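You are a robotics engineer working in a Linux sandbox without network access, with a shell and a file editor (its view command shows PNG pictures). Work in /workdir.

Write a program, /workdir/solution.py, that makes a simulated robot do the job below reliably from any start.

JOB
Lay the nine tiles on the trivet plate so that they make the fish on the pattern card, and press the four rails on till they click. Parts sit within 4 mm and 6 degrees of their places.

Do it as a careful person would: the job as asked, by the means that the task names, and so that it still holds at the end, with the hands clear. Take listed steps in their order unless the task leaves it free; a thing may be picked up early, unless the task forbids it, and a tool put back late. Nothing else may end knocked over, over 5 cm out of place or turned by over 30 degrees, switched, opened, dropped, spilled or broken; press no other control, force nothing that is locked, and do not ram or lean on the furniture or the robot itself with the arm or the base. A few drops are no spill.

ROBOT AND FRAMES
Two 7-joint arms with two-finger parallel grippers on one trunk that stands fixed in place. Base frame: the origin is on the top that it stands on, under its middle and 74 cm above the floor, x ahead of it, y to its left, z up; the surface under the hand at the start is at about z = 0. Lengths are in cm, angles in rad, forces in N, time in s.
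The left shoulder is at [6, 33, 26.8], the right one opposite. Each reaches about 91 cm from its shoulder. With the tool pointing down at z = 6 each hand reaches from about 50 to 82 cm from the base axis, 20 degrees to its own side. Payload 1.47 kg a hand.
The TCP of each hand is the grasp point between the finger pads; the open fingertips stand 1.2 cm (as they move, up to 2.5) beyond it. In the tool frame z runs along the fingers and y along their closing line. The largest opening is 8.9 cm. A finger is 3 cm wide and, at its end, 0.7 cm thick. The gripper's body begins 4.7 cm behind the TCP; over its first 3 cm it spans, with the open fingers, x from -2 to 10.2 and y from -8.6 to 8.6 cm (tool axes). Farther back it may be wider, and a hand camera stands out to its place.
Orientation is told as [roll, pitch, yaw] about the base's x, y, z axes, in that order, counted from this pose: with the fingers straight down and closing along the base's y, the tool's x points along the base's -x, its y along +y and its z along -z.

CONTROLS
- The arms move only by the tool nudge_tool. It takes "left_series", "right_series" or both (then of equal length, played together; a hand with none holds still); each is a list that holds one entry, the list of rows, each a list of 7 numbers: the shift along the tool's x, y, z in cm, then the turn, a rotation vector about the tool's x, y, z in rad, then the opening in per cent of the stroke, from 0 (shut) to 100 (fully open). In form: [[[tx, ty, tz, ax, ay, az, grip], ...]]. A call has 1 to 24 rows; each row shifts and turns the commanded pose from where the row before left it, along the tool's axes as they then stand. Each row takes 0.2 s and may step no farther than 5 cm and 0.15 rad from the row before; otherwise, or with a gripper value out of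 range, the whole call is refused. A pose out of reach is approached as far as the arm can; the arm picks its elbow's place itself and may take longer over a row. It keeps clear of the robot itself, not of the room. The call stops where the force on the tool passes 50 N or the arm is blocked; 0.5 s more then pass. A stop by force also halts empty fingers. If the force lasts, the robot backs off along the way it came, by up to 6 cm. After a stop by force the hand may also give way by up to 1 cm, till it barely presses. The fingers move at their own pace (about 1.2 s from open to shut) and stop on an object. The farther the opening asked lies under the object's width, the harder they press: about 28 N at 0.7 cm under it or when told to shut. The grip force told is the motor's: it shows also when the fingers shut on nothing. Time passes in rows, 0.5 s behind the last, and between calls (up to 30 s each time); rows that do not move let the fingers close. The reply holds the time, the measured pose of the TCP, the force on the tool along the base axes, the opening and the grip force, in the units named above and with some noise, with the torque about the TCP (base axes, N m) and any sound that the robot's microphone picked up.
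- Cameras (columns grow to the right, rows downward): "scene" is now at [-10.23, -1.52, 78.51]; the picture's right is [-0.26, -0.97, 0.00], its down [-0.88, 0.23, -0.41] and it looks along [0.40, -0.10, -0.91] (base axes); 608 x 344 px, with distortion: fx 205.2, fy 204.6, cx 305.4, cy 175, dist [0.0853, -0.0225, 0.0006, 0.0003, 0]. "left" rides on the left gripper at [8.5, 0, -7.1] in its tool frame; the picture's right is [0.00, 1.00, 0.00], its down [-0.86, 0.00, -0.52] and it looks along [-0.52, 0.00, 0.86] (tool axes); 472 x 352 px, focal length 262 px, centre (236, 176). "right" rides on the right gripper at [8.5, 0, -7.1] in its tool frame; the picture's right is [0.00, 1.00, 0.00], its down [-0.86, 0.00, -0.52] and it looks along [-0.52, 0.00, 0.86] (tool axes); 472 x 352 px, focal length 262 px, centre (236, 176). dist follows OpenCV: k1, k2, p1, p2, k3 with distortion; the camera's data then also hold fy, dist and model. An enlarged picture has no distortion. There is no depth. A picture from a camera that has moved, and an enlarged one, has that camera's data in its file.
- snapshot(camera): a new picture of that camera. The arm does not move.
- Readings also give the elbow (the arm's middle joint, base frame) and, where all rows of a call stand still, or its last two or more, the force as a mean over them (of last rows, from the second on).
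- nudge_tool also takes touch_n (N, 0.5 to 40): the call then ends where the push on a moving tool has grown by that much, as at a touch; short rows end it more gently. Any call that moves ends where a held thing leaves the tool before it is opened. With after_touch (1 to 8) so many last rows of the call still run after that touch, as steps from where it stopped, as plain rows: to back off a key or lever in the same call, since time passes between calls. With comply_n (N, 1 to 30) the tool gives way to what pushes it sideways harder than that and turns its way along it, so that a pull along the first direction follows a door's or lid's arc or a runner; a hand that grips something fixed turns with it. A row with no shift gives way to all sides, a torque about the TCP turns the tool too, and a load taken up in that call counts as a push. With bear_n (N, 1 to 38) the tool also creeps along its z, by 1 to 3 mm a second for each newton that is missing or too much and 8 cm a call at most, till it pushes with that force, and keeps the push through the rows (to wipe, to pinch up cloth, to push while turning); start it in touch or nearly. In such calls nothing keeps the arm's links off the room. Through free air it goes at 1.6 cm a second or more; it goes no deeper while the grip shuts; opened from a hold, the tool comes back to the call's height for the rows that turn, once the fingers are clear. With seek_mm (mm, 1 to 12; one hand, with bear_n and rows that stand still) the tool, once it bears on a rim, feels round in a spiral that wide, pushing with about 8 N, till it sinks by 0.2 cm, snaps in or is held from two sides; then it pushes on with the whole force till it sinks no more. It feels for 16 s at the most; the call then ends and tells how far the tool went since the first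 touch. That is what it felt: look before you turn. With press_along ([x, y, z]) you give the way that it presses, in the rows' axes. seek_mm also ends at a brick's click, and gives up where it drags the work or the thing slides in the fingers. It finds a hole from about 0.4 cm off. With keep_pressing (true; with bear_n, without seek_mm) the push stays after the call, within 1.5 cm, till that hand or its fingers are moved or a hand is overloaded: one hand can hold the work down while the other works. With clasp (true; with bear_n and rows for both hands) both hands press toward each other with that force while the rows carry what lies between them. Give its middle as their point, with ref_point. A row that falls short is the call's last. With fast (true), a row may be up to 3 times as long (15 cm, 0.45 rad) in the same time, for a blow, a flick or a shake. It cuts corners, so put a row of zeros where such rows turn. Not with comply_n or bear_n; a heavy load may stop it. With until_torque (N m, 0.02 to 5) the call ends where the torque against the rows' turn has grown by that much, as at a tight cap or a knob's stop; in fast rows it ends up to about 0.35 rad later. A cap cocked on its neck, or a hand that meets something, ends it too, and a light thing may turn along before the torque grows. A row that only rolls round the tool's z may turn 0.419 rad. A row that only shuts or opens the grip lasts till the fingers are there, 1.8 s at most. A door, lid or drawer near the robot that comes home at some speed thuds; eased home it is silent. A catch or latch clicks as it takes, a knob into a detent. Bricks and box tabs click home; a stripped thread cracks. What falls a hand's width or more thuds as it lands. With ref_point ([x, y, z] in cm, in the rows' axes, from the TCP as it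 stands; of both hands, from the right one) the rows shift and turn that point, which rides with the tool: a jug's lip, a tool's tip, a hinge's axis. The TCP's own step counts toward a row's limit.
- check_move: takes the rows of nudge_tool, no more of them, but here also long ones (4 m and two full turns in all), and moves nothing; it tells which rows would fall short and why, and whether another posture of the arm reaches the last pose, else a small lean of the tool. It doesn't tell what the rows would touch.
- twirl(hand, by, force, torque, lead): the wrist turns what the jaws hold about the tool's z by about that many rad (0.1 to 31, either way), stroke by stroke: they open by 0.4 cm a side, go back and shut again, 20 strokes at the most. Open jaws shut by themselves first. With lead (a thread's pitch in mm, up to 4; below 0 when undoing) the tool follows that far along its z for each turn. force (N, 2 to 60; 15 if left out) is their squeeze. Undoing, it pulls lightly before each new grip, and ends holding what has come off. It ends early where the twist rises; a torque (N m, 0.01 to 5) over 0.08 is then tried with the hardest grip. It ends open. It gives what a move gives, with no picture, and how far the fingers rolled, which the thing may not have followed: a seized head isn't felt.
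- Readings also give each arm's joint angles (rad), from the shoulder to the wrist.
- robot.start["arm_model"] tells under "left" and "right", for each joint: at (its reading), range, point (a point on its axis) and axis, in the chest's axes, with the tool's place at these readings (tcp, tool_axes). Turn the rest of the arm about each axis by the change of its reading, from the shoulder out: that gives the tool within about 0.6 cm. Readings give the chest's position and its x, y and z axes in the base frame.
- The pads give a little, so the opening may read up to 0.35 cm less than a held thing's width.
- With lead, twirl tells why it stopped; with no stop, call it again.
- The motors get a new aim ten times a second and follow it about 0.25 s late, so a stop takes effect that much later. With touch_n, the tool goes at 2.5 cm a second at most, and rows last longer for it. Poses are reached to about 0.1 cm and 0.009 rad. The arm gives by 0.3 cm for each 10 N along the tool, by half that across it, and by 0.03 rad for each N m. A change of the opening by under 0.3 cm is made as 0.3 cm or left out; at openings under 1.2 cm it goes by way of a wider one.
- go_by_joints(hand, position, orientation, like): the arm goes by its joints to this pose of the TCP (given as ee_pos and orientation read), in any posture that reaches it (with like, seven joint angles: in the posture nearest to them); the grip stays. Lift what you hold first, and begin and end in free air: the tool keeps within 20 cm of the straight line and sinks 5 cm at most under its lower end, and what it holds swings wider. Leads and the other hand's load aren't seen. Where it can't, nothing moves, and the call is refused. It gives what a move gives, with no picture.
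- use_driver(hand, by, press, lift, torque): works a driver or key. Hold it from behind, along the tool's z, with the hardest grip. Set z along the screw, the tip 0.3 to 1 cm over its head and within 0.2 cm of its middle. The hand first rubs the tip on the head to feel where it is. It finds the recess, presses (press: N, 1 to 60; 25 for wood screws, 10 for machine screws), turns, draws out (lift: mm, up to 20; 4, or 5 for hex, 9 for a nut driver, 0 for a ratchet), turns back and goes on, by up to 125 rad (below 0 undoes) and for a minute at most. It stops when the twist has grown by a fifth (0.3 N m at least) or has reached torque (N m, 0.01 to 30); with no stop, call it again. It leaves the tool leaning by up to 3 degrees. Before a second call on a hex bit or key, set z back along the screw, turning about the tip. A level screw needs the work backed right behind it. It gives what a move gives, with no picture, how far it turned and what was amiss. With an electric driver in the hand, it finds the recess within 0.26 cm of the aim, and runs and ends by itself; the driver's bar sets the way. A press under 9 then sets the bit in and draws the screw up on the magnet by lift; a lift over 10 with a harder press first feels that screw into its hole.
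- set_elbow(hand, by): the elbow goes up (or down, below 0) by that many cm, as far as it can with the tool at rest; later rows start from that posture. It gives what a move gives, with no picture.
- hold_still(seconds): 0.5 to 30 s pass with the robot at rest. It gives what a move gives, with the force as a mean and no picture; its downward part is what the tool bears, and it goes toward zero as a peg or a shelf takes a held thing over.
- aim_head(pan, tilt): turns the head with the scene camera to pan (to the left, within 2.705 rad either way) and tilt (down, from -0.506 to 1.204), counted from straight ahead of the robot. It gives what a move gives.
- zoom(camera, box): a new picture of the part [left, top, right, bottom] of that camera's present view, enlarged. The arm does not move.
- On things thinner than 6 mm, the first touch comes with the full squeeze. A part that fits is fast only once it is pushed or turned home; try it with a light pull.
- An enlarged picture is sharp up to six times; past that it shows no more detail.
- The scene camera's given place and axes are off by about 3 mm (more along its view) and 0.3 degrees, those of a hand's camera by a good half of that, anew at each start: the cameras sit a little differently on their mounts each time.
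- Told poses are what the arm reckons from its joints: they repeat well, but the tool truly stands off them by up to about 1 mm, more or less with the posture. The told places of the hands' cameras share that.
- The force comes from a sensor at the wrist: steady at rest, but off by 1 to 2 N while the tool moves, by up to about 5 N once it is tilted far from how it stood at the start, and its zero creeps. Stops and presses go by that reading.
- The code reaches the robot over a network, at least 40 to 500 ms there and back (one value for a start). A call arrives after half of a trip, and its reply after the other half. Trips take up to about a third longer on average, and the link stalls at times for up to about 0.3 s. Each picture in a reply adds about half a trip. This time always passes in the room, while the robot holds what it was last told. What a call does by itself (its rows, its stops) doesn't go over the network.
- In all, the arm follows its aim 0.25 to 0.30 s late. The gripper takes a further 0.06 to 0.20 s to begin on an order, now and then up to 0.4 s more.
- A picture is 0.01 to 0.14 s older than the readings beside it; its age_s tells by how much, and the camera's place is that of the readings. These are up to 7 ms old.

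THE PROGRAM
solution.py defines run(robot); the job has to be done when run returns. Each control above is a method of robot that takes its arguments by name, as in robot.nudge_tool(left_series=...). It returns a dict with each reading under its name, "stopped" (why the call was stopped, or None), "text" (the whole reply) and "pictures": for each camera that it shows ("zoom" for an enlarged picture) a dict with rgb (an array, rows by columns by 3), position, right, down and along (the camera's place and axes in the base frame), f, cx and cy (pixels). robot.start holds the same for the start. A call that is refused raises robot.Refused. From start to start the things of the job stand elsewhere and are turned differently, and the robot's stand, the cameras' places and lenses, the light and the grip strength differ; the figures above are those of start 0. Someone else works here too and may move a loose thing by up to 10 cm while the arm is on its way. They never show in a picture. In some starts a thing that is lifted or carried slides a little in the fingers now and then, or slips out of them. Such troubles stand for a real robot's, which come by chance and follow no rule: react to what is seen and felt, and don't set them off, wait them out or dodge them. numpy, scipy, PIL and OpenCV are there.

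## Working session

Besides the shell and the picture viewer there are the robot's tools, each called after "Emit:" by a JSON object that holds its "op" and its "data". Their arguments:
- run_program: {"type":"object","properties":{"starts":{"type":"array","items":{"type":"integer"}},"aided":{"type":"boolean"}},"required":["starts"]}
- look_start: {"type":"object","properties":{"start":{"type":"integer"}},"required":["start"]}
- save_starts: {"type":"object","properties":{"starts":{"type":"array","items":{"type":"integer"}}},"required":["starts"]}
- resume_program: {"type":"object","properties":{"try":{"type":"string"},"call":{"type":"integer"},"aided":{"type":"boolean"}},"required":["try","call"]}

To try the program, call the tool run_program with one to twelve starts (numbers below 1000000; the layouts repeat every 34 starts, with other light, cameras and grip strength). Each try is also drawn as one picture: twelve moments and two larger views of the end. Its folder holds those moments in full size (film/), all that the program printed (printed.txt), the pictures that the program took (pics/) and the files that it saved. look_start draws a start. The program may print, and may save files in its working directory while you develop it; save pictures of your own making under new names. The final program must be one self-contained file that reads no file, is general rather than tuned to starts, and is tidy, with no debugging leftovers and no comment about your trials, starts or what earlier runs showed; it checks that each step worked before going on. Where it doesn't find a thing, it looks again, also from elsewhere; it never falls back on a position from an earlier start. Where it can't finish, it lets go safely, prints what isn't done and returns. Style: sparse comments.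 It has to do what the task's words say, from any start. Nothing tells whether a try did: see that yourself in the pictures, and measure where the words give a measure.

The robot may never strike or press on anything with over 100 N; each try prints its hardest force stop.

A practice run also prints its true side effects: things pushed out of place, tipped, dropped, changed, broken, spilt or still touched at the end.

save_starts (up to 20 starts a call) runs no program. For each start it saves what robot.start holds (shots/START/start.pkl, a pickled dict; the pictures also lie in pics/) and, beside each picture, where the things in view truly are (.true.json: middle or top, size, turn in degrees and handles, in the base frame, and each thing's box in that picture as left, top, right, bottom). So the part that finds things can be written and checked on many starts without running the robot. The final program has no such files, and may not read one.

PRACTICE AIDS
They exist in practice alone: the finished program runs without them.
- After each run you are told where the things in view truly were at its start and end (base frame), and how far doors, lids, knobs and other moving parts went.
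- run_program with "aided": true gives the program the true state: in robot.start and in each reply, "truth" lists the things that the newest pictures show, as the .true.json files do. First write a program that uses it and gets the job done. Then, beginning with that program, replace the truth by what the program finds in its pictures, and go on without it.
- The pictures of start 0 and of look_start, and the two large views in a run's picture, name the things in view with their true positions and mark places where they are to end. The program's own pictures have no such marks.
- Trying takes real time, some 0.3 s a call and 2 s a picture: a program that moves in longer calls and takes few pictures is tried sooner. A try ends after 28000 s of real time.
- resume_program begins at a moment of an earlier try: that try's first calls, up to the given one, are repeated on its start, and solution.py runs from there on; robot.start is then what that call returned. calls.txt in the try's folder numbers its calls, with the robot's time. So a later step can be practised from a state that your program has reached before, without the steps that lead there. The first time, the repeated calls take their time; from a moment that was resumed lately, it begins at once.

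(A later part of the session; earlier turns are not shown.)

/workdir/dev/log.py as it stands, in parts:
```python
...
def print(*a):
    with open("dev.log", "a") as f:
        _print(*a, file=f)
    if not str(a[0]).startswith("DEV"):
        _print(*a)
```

```bash
cd /workdir && cat runs/017_start5/dev.log | cut -c1-260
```

```text
DEV head survey 12 True
DEV plan tile 5 [30.  18.2  1.2] ('right', 0.4, 7.4, 0) t 43.3
DEV mount right 4 [ 0.1935  0.0206  0.056   0.0006 -0.001  -0.0002] [ 39.165 -17.555   2.995]
DEV refind 0.99 [-0.26  0.37  0.  ] 0.0 [0. 0.]
DEV gripped 5.0 27.2 [0.   0.02 0.03] depth 0.87
DEV plate [-0.1 -0.1  0. ] [26. 55.] 0 -0.02
DEV held 0.97 [-0.01 -0.05 -0.06] [-0.3  0.4  0.7] [-0.3 -0.4]
DEV lowered 0.08
DEV plate [-0.5  0.1  0. ] [120.  95.] 4 0.01
DEV chart 4:[0.4 0.2 0.3]
DEV plan tile 2 [24.7 -1.   1.2] ('right', 0.4, 5.1, 0) t 91.3
DEV refind 0.99 [-0.2   0.41  0.  ] 0.0 [0. 0.]
DEV gripped 5.0 27.0 [0.01 0.04 0.  ] depth 0.9
DEV plate [ 0.9 -0.1  0. ] [67.  0.] 4 -0.03
DEV held 0.97 [-0.01 -0.09  0.03] [-0.1 -0.4 -0.4] [ 0.4 -0.1]
DEV lowered 0.01
DEV plate [-0.1  0.3 -0.1] [115. 102.] 8 -0.02
DEV chart 1:[ 0.7  0.1 -0.4] 4:[ 0.4 -0.2 -0.5]
DEV plan tile 4 [ 16.4 -24.4   1.2] ('left', 1.8, 2.9, 0) t 122.4
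DEV mount left 3 [-0.118   0.0931  0.3189 -0.0017 -0.0036 -0.0004] [ 39.149 -17.437   2.997]
DEV refind 0.98 [-0.19  0.68  0.  ] 0.01 [0. 0.]
DEV gripped 5.0 27.2 [-0.01  0.02 -0.07] depth 0.97
DEV plate [-0.5  0.  -0. ] [25. 45.] 0 -0.03
DEV held 0.98 [-0.01  0.02 -0.01] [-0.4  0.2 -0.1] [ 0.4 -0.3]
DEV lowered 0.08
DEV plate [ 0.2 -0.   0. ] [120.  96.] 12 -0.02
DEV chart 1:[ 1.2 -0.3 -0.6] 4:[ 0.8 -0.4 -0.4] 3:[-0.7  0.5  0. ]
DEV plan tile 6 [ 29.9 -38.4   1.2] ('right', 1.7, 4.9, 0) t 178.9
DEV refind 0.98 [0.05 0.66 0.57] 0.06 [-3.   1.8]
DEV plan tile 6 [ 30.  -37.7   1.8] None t 190.2
DEV STAGING [ 30.  -39.   -3.1] left 0.9 6.8 0.25 [-0.  -0.6  1.7]
DEV refind 0.99 [-0.3   0.16 -0.57] 0.06 [0. 0.]
DEV plan tile 6 [ 29.7 -37.5   1.2] ('right', 1.8, 4.5, 0) t 203.3
DEV refind 0.99 [-0.03 -0.12  0.  ] 0.0 [0. 0.]
DEV gripped 5.0 27.5 [ 0.07 -0.01 -0.04] depth 0.94
DEV plate [-0.7  0.7 -0.1] [ 2. 43.] 8 -0.06
DEV held 0.96 [-0.04 -0.04  0.05] [-0.4 -0.1 -0.2] [ 1.  -0.1]
DEV lowered -0.01
DEV plate [ 0.3  0.3 -0. ] [82. 95.] 16 -0.01
DEV chart 1:[ 0.4 -0.1 -1.8] 4:[-0.6 -0.8 -0.4] 5:[-0.4  0.3 -0.3] 3:[-0.7  0.4 -0.3]
DEV plan tile 8 [ 21.2 -15.6   1.2] ('left', 0.4, 7.4, 0) t 238.1
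DEV refind 0.98 [-0.24  0.61  0.  ] 0.0 [0. 0.]
DEV gripped 5.0 27.0 [ 0.03  0.09 -0.02] depth 0.92
DEV plate [-0.8 -0.8  0.2] [57.  0.] 12 -0.06
DEV held 0.96 [-0.14  0.08 -0.01] [-0.3  0.1 -0.6] [-0.5 -1. ]
DEV lowered 0.05
DEV plate [ 0.8  0.1 -0.1] [115. 102.] 20 -0.02
DEV chart 1:[-0.1  0.4 -1.1] 4:[-0.9  0.  -0.4] 5:[-0.9  0.2 -0.3] 3:[-1.1  0.1 -0.3] 7:[-0.9 -0.2 -0.2]
DEV plan tile 1 [ 28.3 -53.3   1.2] ('right', 1.3, 4.4, 0) t 276.3
DEV SETBACK tile 1 is not where it was seen 287.8
DEV found tile 1 [ 28.1 -52.5   1.2] [0. 0.] 
DEV head survey 13 True
DEV plan tile 1 [ 28.1 -52.5   1.2] ('right', 1.4, 4.4, 0) t 293.3
DEV refind 0.99 [0.01 0.05 0.  ] 0.0 [0. 0.]
DEV gripped 5.0 27.4 [ 0.09 -0.01  0.13] depth 0.57
DEV plate [ 0.4  0.4 -0.2] [ 7. 42.] 5 -0.03
DEV held 0.97 [-0.07 -0.03 -0.02] [0.2 0.3 0.3] [-0.2  0.6]
DEV lowered 0.63
DEV plate [-0.3  0.3  0.1] [85. 95.] 24 -0.03
DEV chart 1:[ 0.4  0.4 -0.4] 4:[-0.9 -0.  -0.4] 5:[-0.2  0.2 -1.3] 3:[-1.2  0.   0. ] 7:[-1.  -0.  -0.5] 0:[-0.   0.3 -0. ]
DEV plan tile 3 [18.8  7.7  1.2] ('right', 1.4, 3.6, 0) t 321.7
DEV refind 0.98 [-0.27  0.45  0.  ] 0.0 [0. 0.]
DEV gripped 5.0 27.2 [0.06 0.   0.03] depth 0.67
DEV plate [-0.2 -0.6  0. ] [18. 13.] 11 -0.03
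DEV held 0.95 [-0.1   0.02  0.02] [0.5 0.1 0.1] [-0.8  0.1]
DEV lowered 0.7
DEV plate [ 0.2  0.7 -0. ] [102.  95.] 28 -0.01
DEV chart 1:[-0.1  0.3  0.1] 4:[-0.8  0.  -0.3] 5:[-0.1  0.1 -0.9] 3:[-1.   0.1 -0. ] 7:[-0.9 -0.  -0.4] 2:[ 0.1  0.7 -0.2] 0:[-0.2  0.3  0. ]
DEV plan tile 7 [ 21.1 -43.2   1.2] None t 351.1
DEV STAGING [ 30.  -48.    1.9] right 2.4 8.4 0.5 [-0.  -1.1  1.8]
DEV refind 0.99 [ 0.12 -0.17  0.  ] 0.0 [0. 0.]
DEV gripped 5.0 27.0 [-0.01 -0.01 -0.03] depth 0.49
DEV plan tile 7 [ 30.  -48.    1.2] ('right', 1.6, 4.9, 0) t 381.0
DEV refind 0.98 [-0.07 -0.08  0.  ] 0.0 [0. 0.]
DEV gripped 4.2 0.1 [ 0.05  0.02 -0.03] depth 0.73
DEV SETBACK tile 7 is not in the fingers 397.8
DEV found tile 7 [ 24.4 -48.2   1.2] [0. 0.] 
DEV head survey 13 True
DEV plate [-0.7  0.1  0. ] [120.  95.] 28 -0.04
DEV chart 1:[-0.4  0.5 -0. ] 4:[-1.1  0.1 -0.3] 5:[-0.3  0.2 -1. ] 3:[-1.6  0.1  0. ] 7:[-1.1 -0.1 -0.3] 2:[-0.   0.7 -0.2] 0:[-1.   0.6  0. ]
DEV plan tile 7 [ 24.4 -48.2   1.2] ('right', 2.9, 4.3, 0) t 408.1
DEV refind 0.98 [-0.01 -0.01  0.  ] 0.0 [0. 0.]
DEV gripped 5.0 27.2 [ 0.08 -0.   -0.03] depth 0.73
DEV plate [ 1.2  0.8 -0.2] [39. 53.] 8 -0.03
DEV held 0.99 [0.02 0.01 0.37] [0.1 0.3 0.1] [-0.3  0.5]
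DEV lowered 0.38
DEV plate [-0.3 -0.4  0.2] [115. 103.] 32 -0.05
DEV chart 1:[-0.6  0.8  0. ] 4:[-1.2  0.2 -0.3] 5:[-0.6  0.3 -1. ] 3:[-1.5  0.4 -0. ] 7:[ 0.4  0.  -0.1] 2:[-0.2  1.  -0.2] 0:[-0.7  0.9  0. ] 6:[ 0.   0.2 -0.1]
DEV plan tile 9 [33.6  5.1  1.2] ('right', 1.0, 7.6, 0) t 438.3
DEV refind 0.99 [-0.28  0.43  0.  ] 0.0 [0. 0.]
DEV gripped 5.0 27.3 [0.04 0.03 0.11] depth 0.59
DEV carry stopped stopped in row 21 (right hand): the held thing left the tool; the commanded pose is now the measured one [ 34.9 -11.9   5.8]
DEV SETBACK tile 9 is not in the fingers 455.0
DEV found tile 9 [ 34.8 -11.    2. ] [-0. -0.] 
DEV head survey 13 True
DEV plate [-0.7 -0.5 -0. ] [120.  95.] 32 0.01
DEV chart 1:[-0.6  0.6 -0. ] 4:[-1.2  0.3 -0.3] 5:[-0.6  0.3 -1. ] 3:[-1.8  0.5 -0.1] 7:[ 0.4  0.  -0.1] 2:[-0.2  0.8 -0.2] 0:[-0.8  0.7 -0. ] 6:[-0.4  0.2 -0.2]
DEV plan tile 9 [ 34.8 -11.    2. ] None t 465.8
DEV STAGING [27.  0.  3.] left 10.5 7.2 0.0 [0.  0.  1.4]
DEV refind 0.98 [0.05 0.09 0.11] 0.01 [0. 0.]
DEV SLIDE tile 9 0.03 0.81
DEV plate [ 0.3 -0.8  0.1] [120.  95.] 32 -0.04
DEV chart 1:[-0.7  0.3 -0.1] 4:[-1.3  0.1 -0.3] 5:[-0.6  1.1 -0.1] 3:[-1.6  0.3 -0. ] 7:[-1.5  0.1 -0.1] 2:[-0.3  1.2 -0.3] 0:[-0.9  0.5  0. ] 6:[-1.6  0.1 -0.1] 8:[ 0.9  0.8 -0.3]
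DEV SLIDE tile 7 0.03 0.03
DEV plate [ 0.1 -0.   0. ] [120.  95.] 36 -0.01
DEV chart 1:[-0.8  0.5 -0.1] 4:[-0.9  0.1  0.4] 5:[-0.6  1.1 -0. ] 3:[-2.1  1.2 -0.1] 7:[-0.6  0.   0.4] 2:[-0.5  1.3 -0.1] 0:[-1.2  1.4 -0.1] 6:[-0.7  0.   0.3] 8:[ 0.7  0.9 -0.3]
DEV SLIDE tile 4 0.01 0.08
DEV plate [ 0.3 -0.4  0. ] [120.  95.] 36 -0.03
DEV chart 1:[-0.8  0.5  0. ] 4:[-0.6  0.1  0.3] 5:[-0.4  1.2  0.1] 3:[-0.8  0.8  0.3] 7:[-0.6  0.1  0.3] 2:[-0.5  1.4 -0.1] 0:[-1.4  2.6 -0.1] 6:[-0.8  0.   0.3] 8:[ 0.6  0.9 -0.3]
DEV SLIDE tile 1 0.03 0.13
DEV plate [-0.2  0.3 -0. ] [120.  95.] 36 0.0
DEV chart 1:[-0.3  0.4 -0.1] 4:[-0.6  0.2  0.4] 5:[-0.3  1.2 -0.1] 3:[-0.8  0.8  0.3] 7:[-0.7  0.1  0.4] 2:[-0.2  1.4 -0. ] 0:[-0.5  1.9 -0.1] 6:[-0.7  0.1  0.2] 8:[ 0.6  0.9 -0.3]
DEV SLIDE tile 1 0.03 0.05
DEV plate [ 0.1  0.  -0. ] [120.  95.] 36 -0.03
DEV chart 1:[-0.2  0.4 -0.1] 4:[-0.6  0.2  0.4] 5:[-0.2  1.2 -0. ] 3:[-0.7  0.8  0.3] 7:[-0.6  0.1  0.4] 2:[-0.2  1.4 -0. ] 0:[-0.8  2.3 -0. ] 6:[-0.7  0.1  0.3] 8:[ 0.6  1.  -0.3]
DEV SLIDE tile 1 -0.0 0.09
DEV plate [-0.1 -0.1  0. ] [120.  95.] 36 -0.0
DEV chart 1:[-0.3  0.4 -0.1] 4:[-0.5  0.2  0.3] 5:[-0.2  1.2 -0.1] 3:[-0.7  0.8  0.3] 7:[-0.6  0.1  0.3] 2:[-0.1  1.4 -0. ] 0:[-0.5  1.8 -0.1] 6:[-0.7  0.1  0.3] 8:[ 0.6  1.  -0.3]
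DEV SLIDE tile 1 0.03 0.05
DEV plate [-0.  0. -0.] [120.  95.] 36 0.01
DEV chart 1:[-0.1  0.4  0. ] 4:[-0.5  0.2  0.3] 5:[-0.1  1.2 -0.3] 3:[-0.6  0.3  0.1] 7:[-0.5  0.1  0.3] 2:[0.  1.4 0. ] 0:[-0.3  0.4  0.1] 6:[-0.6  0.1  0.2] 8:[ 0.6  1.  -0.5]
DEV SLIDE tile 3 0.03 0.0
DEV plate [ 0.1 -0.2 -0. ] [120.  95.] 36 -0.04
DEV chart 1:[-0.9  0.7 -0.1] 4:[-0.4  0.3  0.2] 5:[-0.1  1.1 -0.1] 3:[-0.7  0.4  0. ] 7:[-0.5  0.2  0.3] 2:[ 0.   1.2 -0.1] 0:[-1.   0.6 -0.1] 6:[-0.7  0.2  0.3] 8:[ 0.7  1.  -0.4]
DEV plan a short rail [ 48.  -43.1   1.2] ('right', 1.6, 3.2, 0) t 653.4
DEV refind 1.0 [-0.3   0.83  0.  ] 0.0 [0. 0.]
DEV gripped 2.08 27.6 [-0.12 -0.02 -0.1 ] depth 0.8
DEV plate [-0.2  0.9 -0.1] [ 0. 25.] 19 -0.05
DEV held 0.53 [-0.2  -0.01  0.  ] [ 0.  -0.   0.6] [ 1.2 -0. ]
DEV lowered 1.47 0.04 0 0
DEV plate [0.2 0.  0. ] [ 0. 26.] 20 -0.05
DEV held 0.53 [0.05 0.03 0.  ] [-0.1  0.2 -0.2] [ 0.3 -0.1]
DEV lowered 0.91 0.04 0.05 0
DEV press 8 0.14 0.12 [-3.3, -1.2, 8.2] 
DEV press 16 0.14 0.11 [-3.9, -1.2, 15.0] 
DEV press 24 0.14 -0.02 [-4.1, -2.0, 21.7] 't: 702.8\nleft_ee_pos: [24.77, 62.32, 58.76]\nleft_orientation: [0.004, 0.002, -0.646]\nleft_contact_force: [-0.5, 0.5, -0.4]\nleft_mean force: [-0.47, 0.'
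DEV press 30 0.14 -0.02 [-3.3, -1.6, 29.3] 
DEV press 36 0.14 -0.02 [-2.7, -0.6, 33.9] 
DEV tile level 0.0 -0.02
DEV plate [-0.1  0.1 -0. ] [ 65. 102.] 38 -0.05
DEV chart 1:[-0.9  0.7 -0. ] 4:[-0.4  0.2  0.3] 5:[-0.   1.  -0.1] None:[-0.4  0.1 -0.2] 3:[-0.7  0.2  0.2] 7:[-0.5 -0.1  0.2] 2:[ 0.   1.2 -0.1] 0:[-0.9  0.6 -0. ] 6:[-0.7 -0.1  0.5] 8:[ 0.8  0.6 -0.3]
DEV plan a short rail [46.3  9.   1.2] ('left', 1.1, 7.8, 0) t 720.8
DEV refind 1.0 [-0.38  0.55  0.  ] 0.0 [0. 0.]
DEV gripped 2.08 27.4 [-0.01 -0.04  0.  ] depth 0.7
DEV plate [-0.5 -0.8  0.2] [ 3. 18.] 18 -0.05
DEV held 1.0 [-0.02 -0.06  0.  ] [-0.1  0.3 -0.2] [ 0.1 -0.1]
DEV lowered 0.92 0.03 0 0
DEV press 8 0.14 0.12 [-1.1, 2.4, 6.7] 
DEV press 16 0.14 0.11 [-1.4, 3.1, 13.9] 
DEV press 24 0.14 0.0 [-1.6, 3.5, 21.4] 't: 765.3\nleft_ee_pos: [30.63, -16.21, 4.54]\nleft_orientation: [0.006, 0.002, -1.716]\nleft_contact_force: [-1.6, 3.5, 21.4]\nleft_mean force: [-2.82, 5.'
DEV press 30 0.14 0.0 [-1.0, 1.2, 27.0] 
DEV press 36 0.14 0.0 [-2.8, 2.6, 34.7] 
DEV tile level 0.01 0.0
DEV plate [ 1.   0.2 -0.1] [ 17. 102.] 40 -0.04
DEV chart 1:[-0.8  0.7  0. ] 4:[-0.5  0.2  0.2] None:[ 0.5  0.  -0.4] 5:[-0.3  1.4 -0.1] None:[-0.4  0.   0.1] 3:[-0.6  0.1  0.2] 2:[ 0.1  1.7 -0.1] 0:[-0.9  0.6  0.1] 6:[-0.7 -0.1  0.5] 8:[ 0.8  0.6 -0.3]
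DEV plan tile 8 [ 39.9 -12.5   1.8] None t 783.2
DEV STAGING [30.  3.  3.] left 17.3 7.4 0.0 [0.  0.  1.4]
DEV refind 0.96 [0.02 0.08 0.25] 0.08 [0. 0.]
DEV SLIDE tile 3 0.04 0.04
DEV plate [-0.  0. -0.] [16. 95.] 40 -0.06
DEV chart 1:[-0.9  0.6  0. ] 4:[-0.5  0.2  0.2] None:[ 0.1 -0.1  0.1] 5:[-0.1  1.  -0.1] None:[-0.   0.  -0.1] 3:[-0.7  0.1  0.2] 7:[-0.4  0.1  0.3] 2:[-0.2  1.1 -0.1] 0:[-0.9  0.4 -0. ] 6:[-0.6 -0.   0.4] 8:[ 0.8  0.8 -0.2]
DEV plan a long rail [40.7  7.7  1.2] ('right', 1.2, 6.3, 0) t 810.3
DEV refind 1.0 [-0.32  0.5   0.  ] 0.0 [0. 0.]
DEV gripped 2.08 27.5 [-0.03 -0.04  0.08] depth 0.62
DEV plate [-0.3  0.7 -0.1] [29.  0.] 20 -0.07
DEV held 0.84 [0.04 0.07 0.  ] [-0.  -0.2 -0.1] [ 1.1 -0. ]
DEV lowered 0.63 0.02 0 0
DEV press 8 0.14 0.13 [-1.5, -2.2, 8.0] 
DEV press 16 0.14 0.12 [-1.8, -2.2, 13.4] 
DEV press 24 0.14 -0.01 [-3.5, -3.0, 21.2] 't: 855.2\nleft_ee_pos: [24.84, 62.34, 58.78]\nleft_orientation: [0.001, 0.0, -0.641]\nleft_contact_force: [-1.1, 0.4, -0.2]\nleft_mean force: [-1.02, 0.27'
DEV press 30 0.14 -0.01 [-4.7, -2.4, 29.6] 
DEV press 36 0.14 -0.02 [-3.5, -2.2, 34.7] 
DEV tile level -0.02 -0.02
DEV plate [ 0.1 -0.   0. ] [ 8. 38.] 42 -0.07
DEV chart 1:[-0.8  0.6  0.1] 4:[-0.4  0.2  0.2] None:[ 0.  -0.2  0.2] None:[ 0.1 -0.5 -0.1] 5:[-0.1  1.  -0.1] None:[ 0.1 -0.1  0.1] 3:[-0.6  0.2  0.2] 7:[-0.6  0.   0.2] 2:[-0.2  1.1 -0.1] 0:[-0.9  0.4  0. ] 6:[-0.7  0.   0.3] 8:[ 0.8  0.9 -0.3]
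DEV plan a long rail [ 42.3 -46.7   1.2] ('right', 1.1, 7.0, 0) t 873.0
DEV refind 1.0 [-0.29  0.85  0.  ] 0.0 [0. 0.]
DEV gripped 2.08 26.8 [ 0.04 -0.01  0.07] depth 0.63
DEV plate [-0.  -0.7 -0. ] [27.  0.] 20 -0.05
DEV held 1.0 [-0.02  0.02 -0.  ] [-0.2 -0.2  0.1] [ 1.1 -0.2]
DEV lowered 0.65 0.05 0 0
DEV press 8 0.15 0.14 [-1.4, -1.1, 7.9] 
DEV press 16 0.15 0.12 [-3.3, -1.8, 15.5] 
DEV press 24 0.15 0.1 [-4.1, -0.8, 22.4] 
DEV press 30 0.15 0.01 [-3.5, -1.8, 29.2] 't: 912.2\nleft_ee_pos: [24.84, 62.35, 58.77]\nleft_orientation: [0.001, 0.0, -0.641]\nleft_contact_force: [-0.9, 0.4, -0.3]\nleft_mean force: [-1.01, 0.44'
DEV press 36 0.15 0.0 [-3.6, -0.3, 34.8] 
DEV tile level -0.01 0.0
DEV plate [ 0.3  0.8 -0. ] [0. 0.] 44 -0.04
DEV chart 1:[-0.9  0.3  0.1] 4:[-0.4  0.1  0.1] None:[ 0.1  0.1 -0.1] None:[ 0.2 -0.6 -0.1] 5:[-0.1  1.  -0.2] None:[ 0.1 -0.  -0.1] None:[0.2 0.9 0.3] 3:[-0.6  0.1  0.2] 7:[-0.6  0.   0.2] 2:[-0.   1.1 -0.1] 0:[-1.   0.4 -0. ] 6:[-0.7  0.   0.2] 8:[ 0.8  0.9 
```

```bash
cd /workdir && cat runs/017_start13/dev.log | cut -c1-220 | head -40; echo; cat runs/017_start2/dev.log | cut -c1-220 | head -20; cat runs/017_start1/printed.txt; ls runs/017_start13 runs/017_start13/pics | head -80; cat dev/tv.py dev/log.py dev/build.sh
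```

```text
DEV head survey 13 True
DEV plan tile 5 [ 16.7 -11.3   1.2] ('left', 0.3, 4.9, 0) t 16.6
DEV mount left 4 [-0.2175  0.1528  0.3392 -0.0018 -0.0054 -0.0007] [ 37.885 -15.697  -1.618]
DEV refind 0.97 [-0.24  0.02  0.  ] 0.0 [0. 0.]
DEV gripped 4.99 27.6 [0.05 0.02 0.02] depth 0.88
DEV plate [-0.  -0.2  0. ] [33. 27.] 0 -0.07
DEV held 0.89 [ 0.04 -0.05  0.  ] [ 0.1 -0.1 -0. ] [0.6 0.3]
DEV lowered 0.05
DEV plate [ 0.1  1.  -0. ] [112.  88.] 4 -0.07
DEV chart 4:[-0.4 -0.6 -0.1]
DEV plan tile 2 [37.1 29.6  1.2] ('left', 0.9, 6.4, 0) t 60.3
DEV refind 0.99 [-0.27  0.23  0.  ] 0.01 [0. 0.]
DEV gripped 4.99 27.3 [-0.04  0.02 -0.05] depth 0.95
DEV SETBACK the plate is not where it was seen 79.7
DEV head survey 13 True
DEV plan tile 2 [36.8 29.9  1.2] ('left', 0.9, 6.5, 0) t 98.5
DEV refind 0.99 [-0.28 -0.    0.  ] 0.0 [0. 0.]
DEV gripped 4.99 27.0 [-0.    0.02 -0.01] depth 0.91
DEV SETBACK the plate is not where it was seen 117.2
DEV head survey 13 True
DEV plan tile 2 [36.5 29.9  1.2] ('left', 0.9, 6.4, 0) t 135.8
DEV refind 0.99 [-0.19  0.1   0.  ] 0.01 [0. 0.]
DEV gripped 4.99 27.2 [ 0.02 -0.   -0.05] depth 0.95
DEV SETBACK the plate is not where it was seen 154.5
DEV head survey 13 True
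DEV plan tile 2 [36.3 30.   1.2] ('left', 0.9, 6.5, 0) t 173.1
DEV refind 0.99 [-0.17  0.05  0.  ] 0.01 [0. 0.]
DEV gripped 4.99 27.4 [-0.03 -0.02  0.05] depth 0.85
DEV SETBACK the plate is not where it was seen 191.5
DEV head survey 13 True
DEV plan tile 2 [36.2 30.   1.2] ('left', 0.9, 6.4, 0) t 210.4
DEV refind 0.99 [-0.02  0.04  0.  ] 0.0 [0. 0.]
DEV gripped 4.99 27.5 [-0.11 -0.06 -0.02] depth 0.92
DEV SETBACK the plate is not where it was seen 229.0
DEV head survey 13 True
DEV plan tile 2 [36.2 30.1  1.2] ('left', 0.9, 6.5, 0) t 246.0
DEV refind 0.98 [-0.01  0.1   0.  ] 0.0 [0. 0.]
DEV gripped 4.99 27.1 [ 0.04 -0.05 -0.  ] depth 0.9
DEV SETBACK the plate is not where it was seen 264.5
DEV head survey 13 True

DEV head survey 12 True
DEV plan tile 5 [47.6  1.8  1.2] ('right', 0.8, 5.7, 0) t 38.7
DEV mount right 4 [-5.370e-02 -1.090e-02  1.595e-01  2.000e-04 -2.400e-03  1.000e-04] [ 36.157 -20.378   1.59 ]
DEV refind 0.95 [ 0.03 -0.28  0.  ] 0.01 [0. 0.]
DEV gripped 5.01 27.2 [-0.01 -0.07 -0.02] depth 0.92
DEV SETBACK the plate is not where it was seen 73.0
DEV head survey 13 True
DEV plan tile 5 [47.7  1.5  1.2] ('right', 0.8, 5.7, 0) t 93.3
DEV refind 0.95 [ 0.11 -0.04  0.  ] 0.01 [0. 0.]
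DEV gripped 5.01 27.1 [ 0.05 -0.05  0.02] depth 0.88
DEV SETBACK the plate is not where it was seen 113.4
DEV head survey 13 True
DEV plan tile 5 [47.8  1.5  1.2] ('right', 0.8, 5.6, 0) t 133.3
DEV refind 0.95 [ 0.12 -0.15  0.  ] 0.0 [0. 0.]
DEV gripped 5.01 27.4 [ 0.01 -0.03 -0.01] depth 0.91
DEV SETBACK the plate is not where it was seen 153.3
DEV head survey 13 True
DEV plan tile 5 [47.9  1.4  1.2] ('right', 0.8, 5.5, 0) t 173.1
DEV refind 0.95 [-0.04 -0.    0.  ] 0.0 [0. 0.]
DEV gripped 5.01 27.0 [-0.05 -0.   -0.03] depth 0.93
Stopped: go_by_joints refused: it found no way there; nothing moved.
Not done: tile 1 is not laid; tile 2 is not laid; tile 3 is not laid; tile 4 is not laid; tile 5 is not laid; tile 6 is not laid; tile 7 is not laid; tile 8 is not laid; tile 9 is not laid; 4 of the rails are not pressed on.
runs/017_start13:
calls.txt
dev.log
film
film.png
pics
printed.txt
solution.py

runs/017_start13/pics:
000_left.json
000_left.png
000_right.json
000_right.png
000_scene.json
000_scene.png
003_scene.json
003_scene.png
004_zoom.json
004_zoom.png
010_scene.json
010_scene.png
011_zoom.json
011_zoom.png
013_scene.json
013_scene.png
014_zoom.json
014_zoom.png
015_zoom.json
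015_zoom.png
016_zoom.json
016_zoom.png
017_zoom.json
017_zoom.png
021_left.json
021_left.png
024_left.json
024_left.png
026_left.json
026_left.png
029_left.json
029_left.png
032_left.json
032_left.png
039_left.json
039_left.png
050_left.json
050_left.png
054_left.json
054_left.png
062_left.json
062_left.png
074_left.json
074_left.png
077_left.json
077_left.png
085_left.json
085_left.png
096_left.json
096_left.png
100_left.json
100_left.png
108_left.json
108_left.png
118_left.json
118_left.png
122_left.json
122_left.png
129_left.json
129_left.png
140_left.json
140_left.png
143_left.json
143_left.png
150_left.json
150_left.png
159_left.json
159_left.png
162_left.json
162_left.png
import sys,glob,time,json
sys.path.insert(0,'dev');import geo,mont,lay
exec(''.join(open(f).read() for f in sorted(glob.glob('src/*.py'))))
np.set_printoptions(precision=2,suppress=True,linewidth=150)
M=np.array([[0,1,0],[-.856,0,-.517],[-.517,0,.856]])
def view(f,opening=8.89,mount=np.zeros(6)):
    c=geo.load(f[:-4])
    if c['position'][2]>70: return View(c)
    R=Rotation.from_matrix(np.array([c['right'],c['down'],c['along']]).T@M).as_matrix()
    return View(c,(c['position']-R@CAMERA_AT,R),opening,np.array(mount,float))
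def finder_of(d):
    for f in sorted(glob.glob(d+'/pics/*zoom.png'))[1:]:
        v=view(f);r=find_card(v);pat=r and read_pattern(v,r[1])
        if pat is not None: return TileFinder(pat),pat


_print = print


def print(*a):
    with open("dev.log", "a") as f:
        _print(*a, file=f)
    if not str(a[0]).startswith("DEV"):
        _print(*a)
#!/bin/bash
cd /workdir
if [ "$1" = final ]; then cat src/*.py | grep -v '# DEV$' > solution.py; else cat src/*.py dev/log.py "$@" > solution.py; fi
python -m pyflakes solution.py 2>/dev/null; python -c "import ast;ast.parse(open('/workdir/solution.py').read())"; wc -l solution.py
```

```bash
cd /workdir && cat dev/mont.py | head -30; ls runs/017_start2/pics | grep png | head -30; python dev/mont.py tmp/m.png 3 1.0 runs/017_start13/pics/039_left.png runs/017_start13/pics/050_left.png runs/017_start13/pics/062_left.png; grep -n "" runs/017_start2/calls.txt | sed -n 25,60p | cut -c1-150
```

```text
import sys,cv2,numpy as np
def mont(fs,out,cols=3,scale=1.0,label=True):
    ims=[cv2.imread(f) if isinstance(f,str) else f for f in fs]
    H=max(i.shape[0] for i in ims);W=max(i.shape[1] for i in ims)
    o=[]
    for f,i in zip(fs,ims):
        c=np.zeros((H,W,3),np.uint8);c[:i.shape[0],:i.shape[1]]=i
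        c=cv2.resize(c,None,fx=scale,fy=scale,interpolation=cv2.INTER_AREA if scale<1 else cv2.INTER_CUBIC)
        if label and isinstance(f,str): cv2.putText(c,f.split('/')[-1][:-4],(3,12),0,0.4,(0,255,255),1)
        o.append(c)
    while len(o)%cols:o.append(o[0]*0)
    cv2.imwrite(out,np.vstack([np.hstack(o[i:i+cols]) for i in range(0,len(o),cols)]))
if __name__=='__main__':
    mont(sys.argv[4:],sys.argv[1],int(sys.argv[2]),float(sys.argv[3]))
000_left.png
000_right.png
000_scene.png
003_scene.png
004_zoom.png
011_scene.png
012_zoom.png
014_scene.png
015_zoom.png
016_zoom.png
017_zoom.png
018_zoom.png
019_zoom.png
021_zoom.png
025_right.png
027_right.png
031_right.png
034_right.png
036_right.png
039_right.png
041_right.png
045_right.png
054_right.png
066_right.png
070_right.png
078_right.png
090_right.png
093_right.png
101_right.png
112_right.png
25:25 38.7 s go_by_joints
26:26 39.0 s snapshot
27:27 42.5 s go_by_joints
28:28 42.8 s snapshot
29:29 45.7 s go_by_joints
30:30 46.0 s snapshot
31:31 48.8 s go_by_joints
32:32 49.1 s snapshot
33:33 52.0 s go_by_joints
34:34 52.3 s snapshot
35:35 54.2 s nudge_tool
36:36 57.0 s go_by_joints
37:37 57.3 s snapshot
38:38 59.6 s nudge_tool
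39:39 62.8 s nudge_tool
40:40 64.8 s nudge_tool
41:41 70.4 s nudge_tool
42:42 73.0 s nudge_tool
43:43 73.3 s snapshot
44:44 79.1 s nudge_tool
45:45 81.9 s nudge_tool
46:46 85.5 s nudge_tool
47:47 87.3 s nudge_tool
48:48 88.5 s nudge_tool
49:49 89.6 s nudge_tool
50:50 91.2 s nudge_tool
51:51 93.3 s go_by_joints
52:52 93.6 s snapshot
53:53 95.7 s nudge_tool
54:54 98.0 s go_by_joints
55:55 98.2 s snapshot
56:56 99.7 s nudge_tool
57:57 103.0 s nudge_tool
58:58 105.1 s nudge_tool
59:59 110.7 s nudge_tool
60:60 113.4 s nudge_tool
```

```bash
cd /workdir && ls runs/017_start13/pics | grep png | sed -n 12,22p; ls runs/017_start2/pics | grep png | sed -n 20,28p; python dev/mont.py tmp/m.png 2 1.5 runs/017_start13/pics/039_left.png runs/017_start13/pics/062_left.png runs/017_start2/pics/054_right.png runs/017_start2/pics/078_right.png
```

```text
017_zoom.png
021_left.png
024_left.png
026_left.png
029_left.png
032_left.png
039_left.png
050_left.png
054_left.png
062_left.png
074_left.png
039_right.png
041_right.png
045_right.png
054_right.png
066_right.png
070_right.png
078_right.png
090_right.png
093_right.png
```

View /workdir/tmp/m.png

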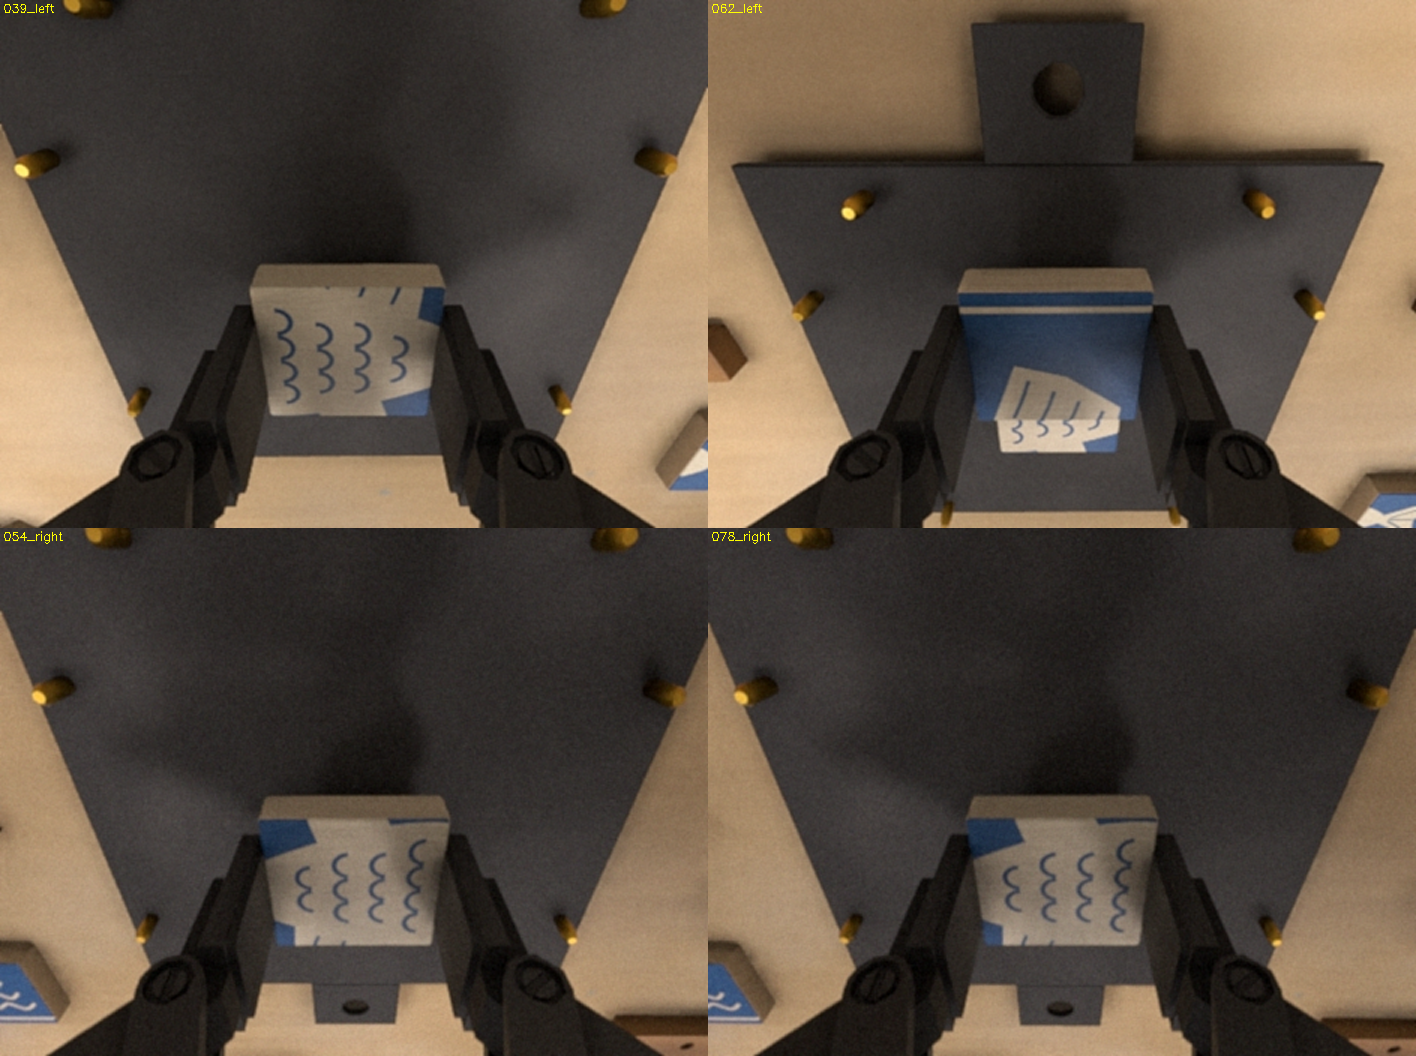

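```bash
cd /workdir && grep -E " (18[0-9]|19[0-9]|20[0-4]|28[0-9]|29[0-4]|77[0-9]|78[0-4])\.[0-9] s (snapshot|zoom)" runs/017_start5/calls.txt; ls runs/017_start5/pics | grep png | tr '\n' ' '; cat dev/geo.py | head -30
```

```text
104 190.4 s snapshot
110 203.5 s snapshot
152 288.0 s snapshot
155 293.5 s snapshot
425 783.4 s snapshot
000_left.png 000_right.png 000_scene.png 003_scene.png 004_zoom.png 010_scene.png 011_zoom.png 013_scene.png 014_zoom.png 015_zoom.png 016_zoom.png 017_zoom.png 018_zoom.png 020_zoom.png 024_right.png 026_right.png 030_right.png 033_right.png 035_right.png 038_right.png 041_right.png 045_right.png 051_right.png 062_right.png 066_right.png 074_right.png 084_right.png 090_left.png 093_left.png 095_left.png 098_left.png 101_left.png 107_left.png 121_left.png 128_right.png 135_left.png 141_right.png 147_right.png 156_right.png 162_left.png 168_left.png 178_left.png 184_right.png 187_right.png 190_right.png 196_right.png 205_right.png 208_right.png 214_right.png 222_right.png 229_right.png 245_right.png 255_right.png 257_right.png 260_right.png 266_right.png 274_right.png 278_right.png 288_right.png 290_right.png 297_left.png 310_left.png 322_left.png 335_left.png 348_left.png 361_left.png 373_left.png 386_left.png 399_left.png 405_right.png 410_right.png 416_right.png 440_right.png 446_left.png 451_left.png 475_left.png 478_left.png 491_left.png 497_right.png 502_right.png 526_right.png 529_right.png 535_right.png 559_right.png import json,numpy as np,cv2
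def load(f):
    d=json.load(open(f+'.json')); d={k:(np.array(v) if isinstance(v,list) else v) for k,v in d.items()}
    d['rgb']=cv2.imread(f+'.png')[:,:,::-1].copy(); return d
def ray(c,u,v):
    d=c['right']*(u-c['cx'])/c['f']+c['down']*(v-c['cy'])/c['f']+c['along']; return d/np.linalg.norm(d)
def onz(c,u,v,z):
    d=ray(c,u,v); return c['position']+d*(z-c['position'][2])/d[2]
def tri(obs):
    A=0;b=0
    for c,u,v in obs:
        d=ray(c,u,v);M=np.eye(3)-np.outer(d,d);A=A+M;b=b+M@c['position']
    return np.linalg.solve(A,b)
def proj(c,P):
    d=np.asarray(P)-c['position'];z=d@c['along']
    return np.stack([d@c['right']/z*c['f']+c['cx'],d@c['down']/z*c['f']+c['cy']],-1)
```

```bash
cd /workdir && cat > dev/pics.py <<'E'
import sys,glob
d=sys.argv[1]
pics=[f.split('/')[-1] for f in sorted(glob.glob(d+'/pics/*.png'),key=lambda f:int(f.split('/')[-1].split('_')[0])) if '/000_' not in f]
calls=[l.split() for l in open(d+'/calls.txt') if 'snapshot' in l or 'zoom' in l]
lo,hi=(float(sys.argv[2]),float(sys.argv[3])) if len(sys.argv)>2 else (0,1e9)
print(len(pics),len(calls))
for p,c in zip(pics,calls):
    if lo<=float(c[1])<=hi: print(p,c[0],c[1])
E
python dev/pics.py runs/017_start5 185 295; python dev/pics.py runs/017_start5 770 790; cd runs/017_start5/pics; python ../../../dev/mont.py ../../../tmp/m.png 3 1.2 128_right.png 135_left.png 184_right.png 187_right.png 475_left.png 559_right.png
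```

```text
81 81
128_right.png 104 190.4
135_left.png 110 203.5
141_right.png 115 214.2
147_right.png 120 225.8
156_right.png 128 238.3
162_left.png 133 249.9
168_left.png 138 261.9
178_left.png 147 276.5
184_right.png 152 288.0
187_right.png 155 293.5
81 81
475_left.png 425 783.4
478_left.png 428 789.7
```

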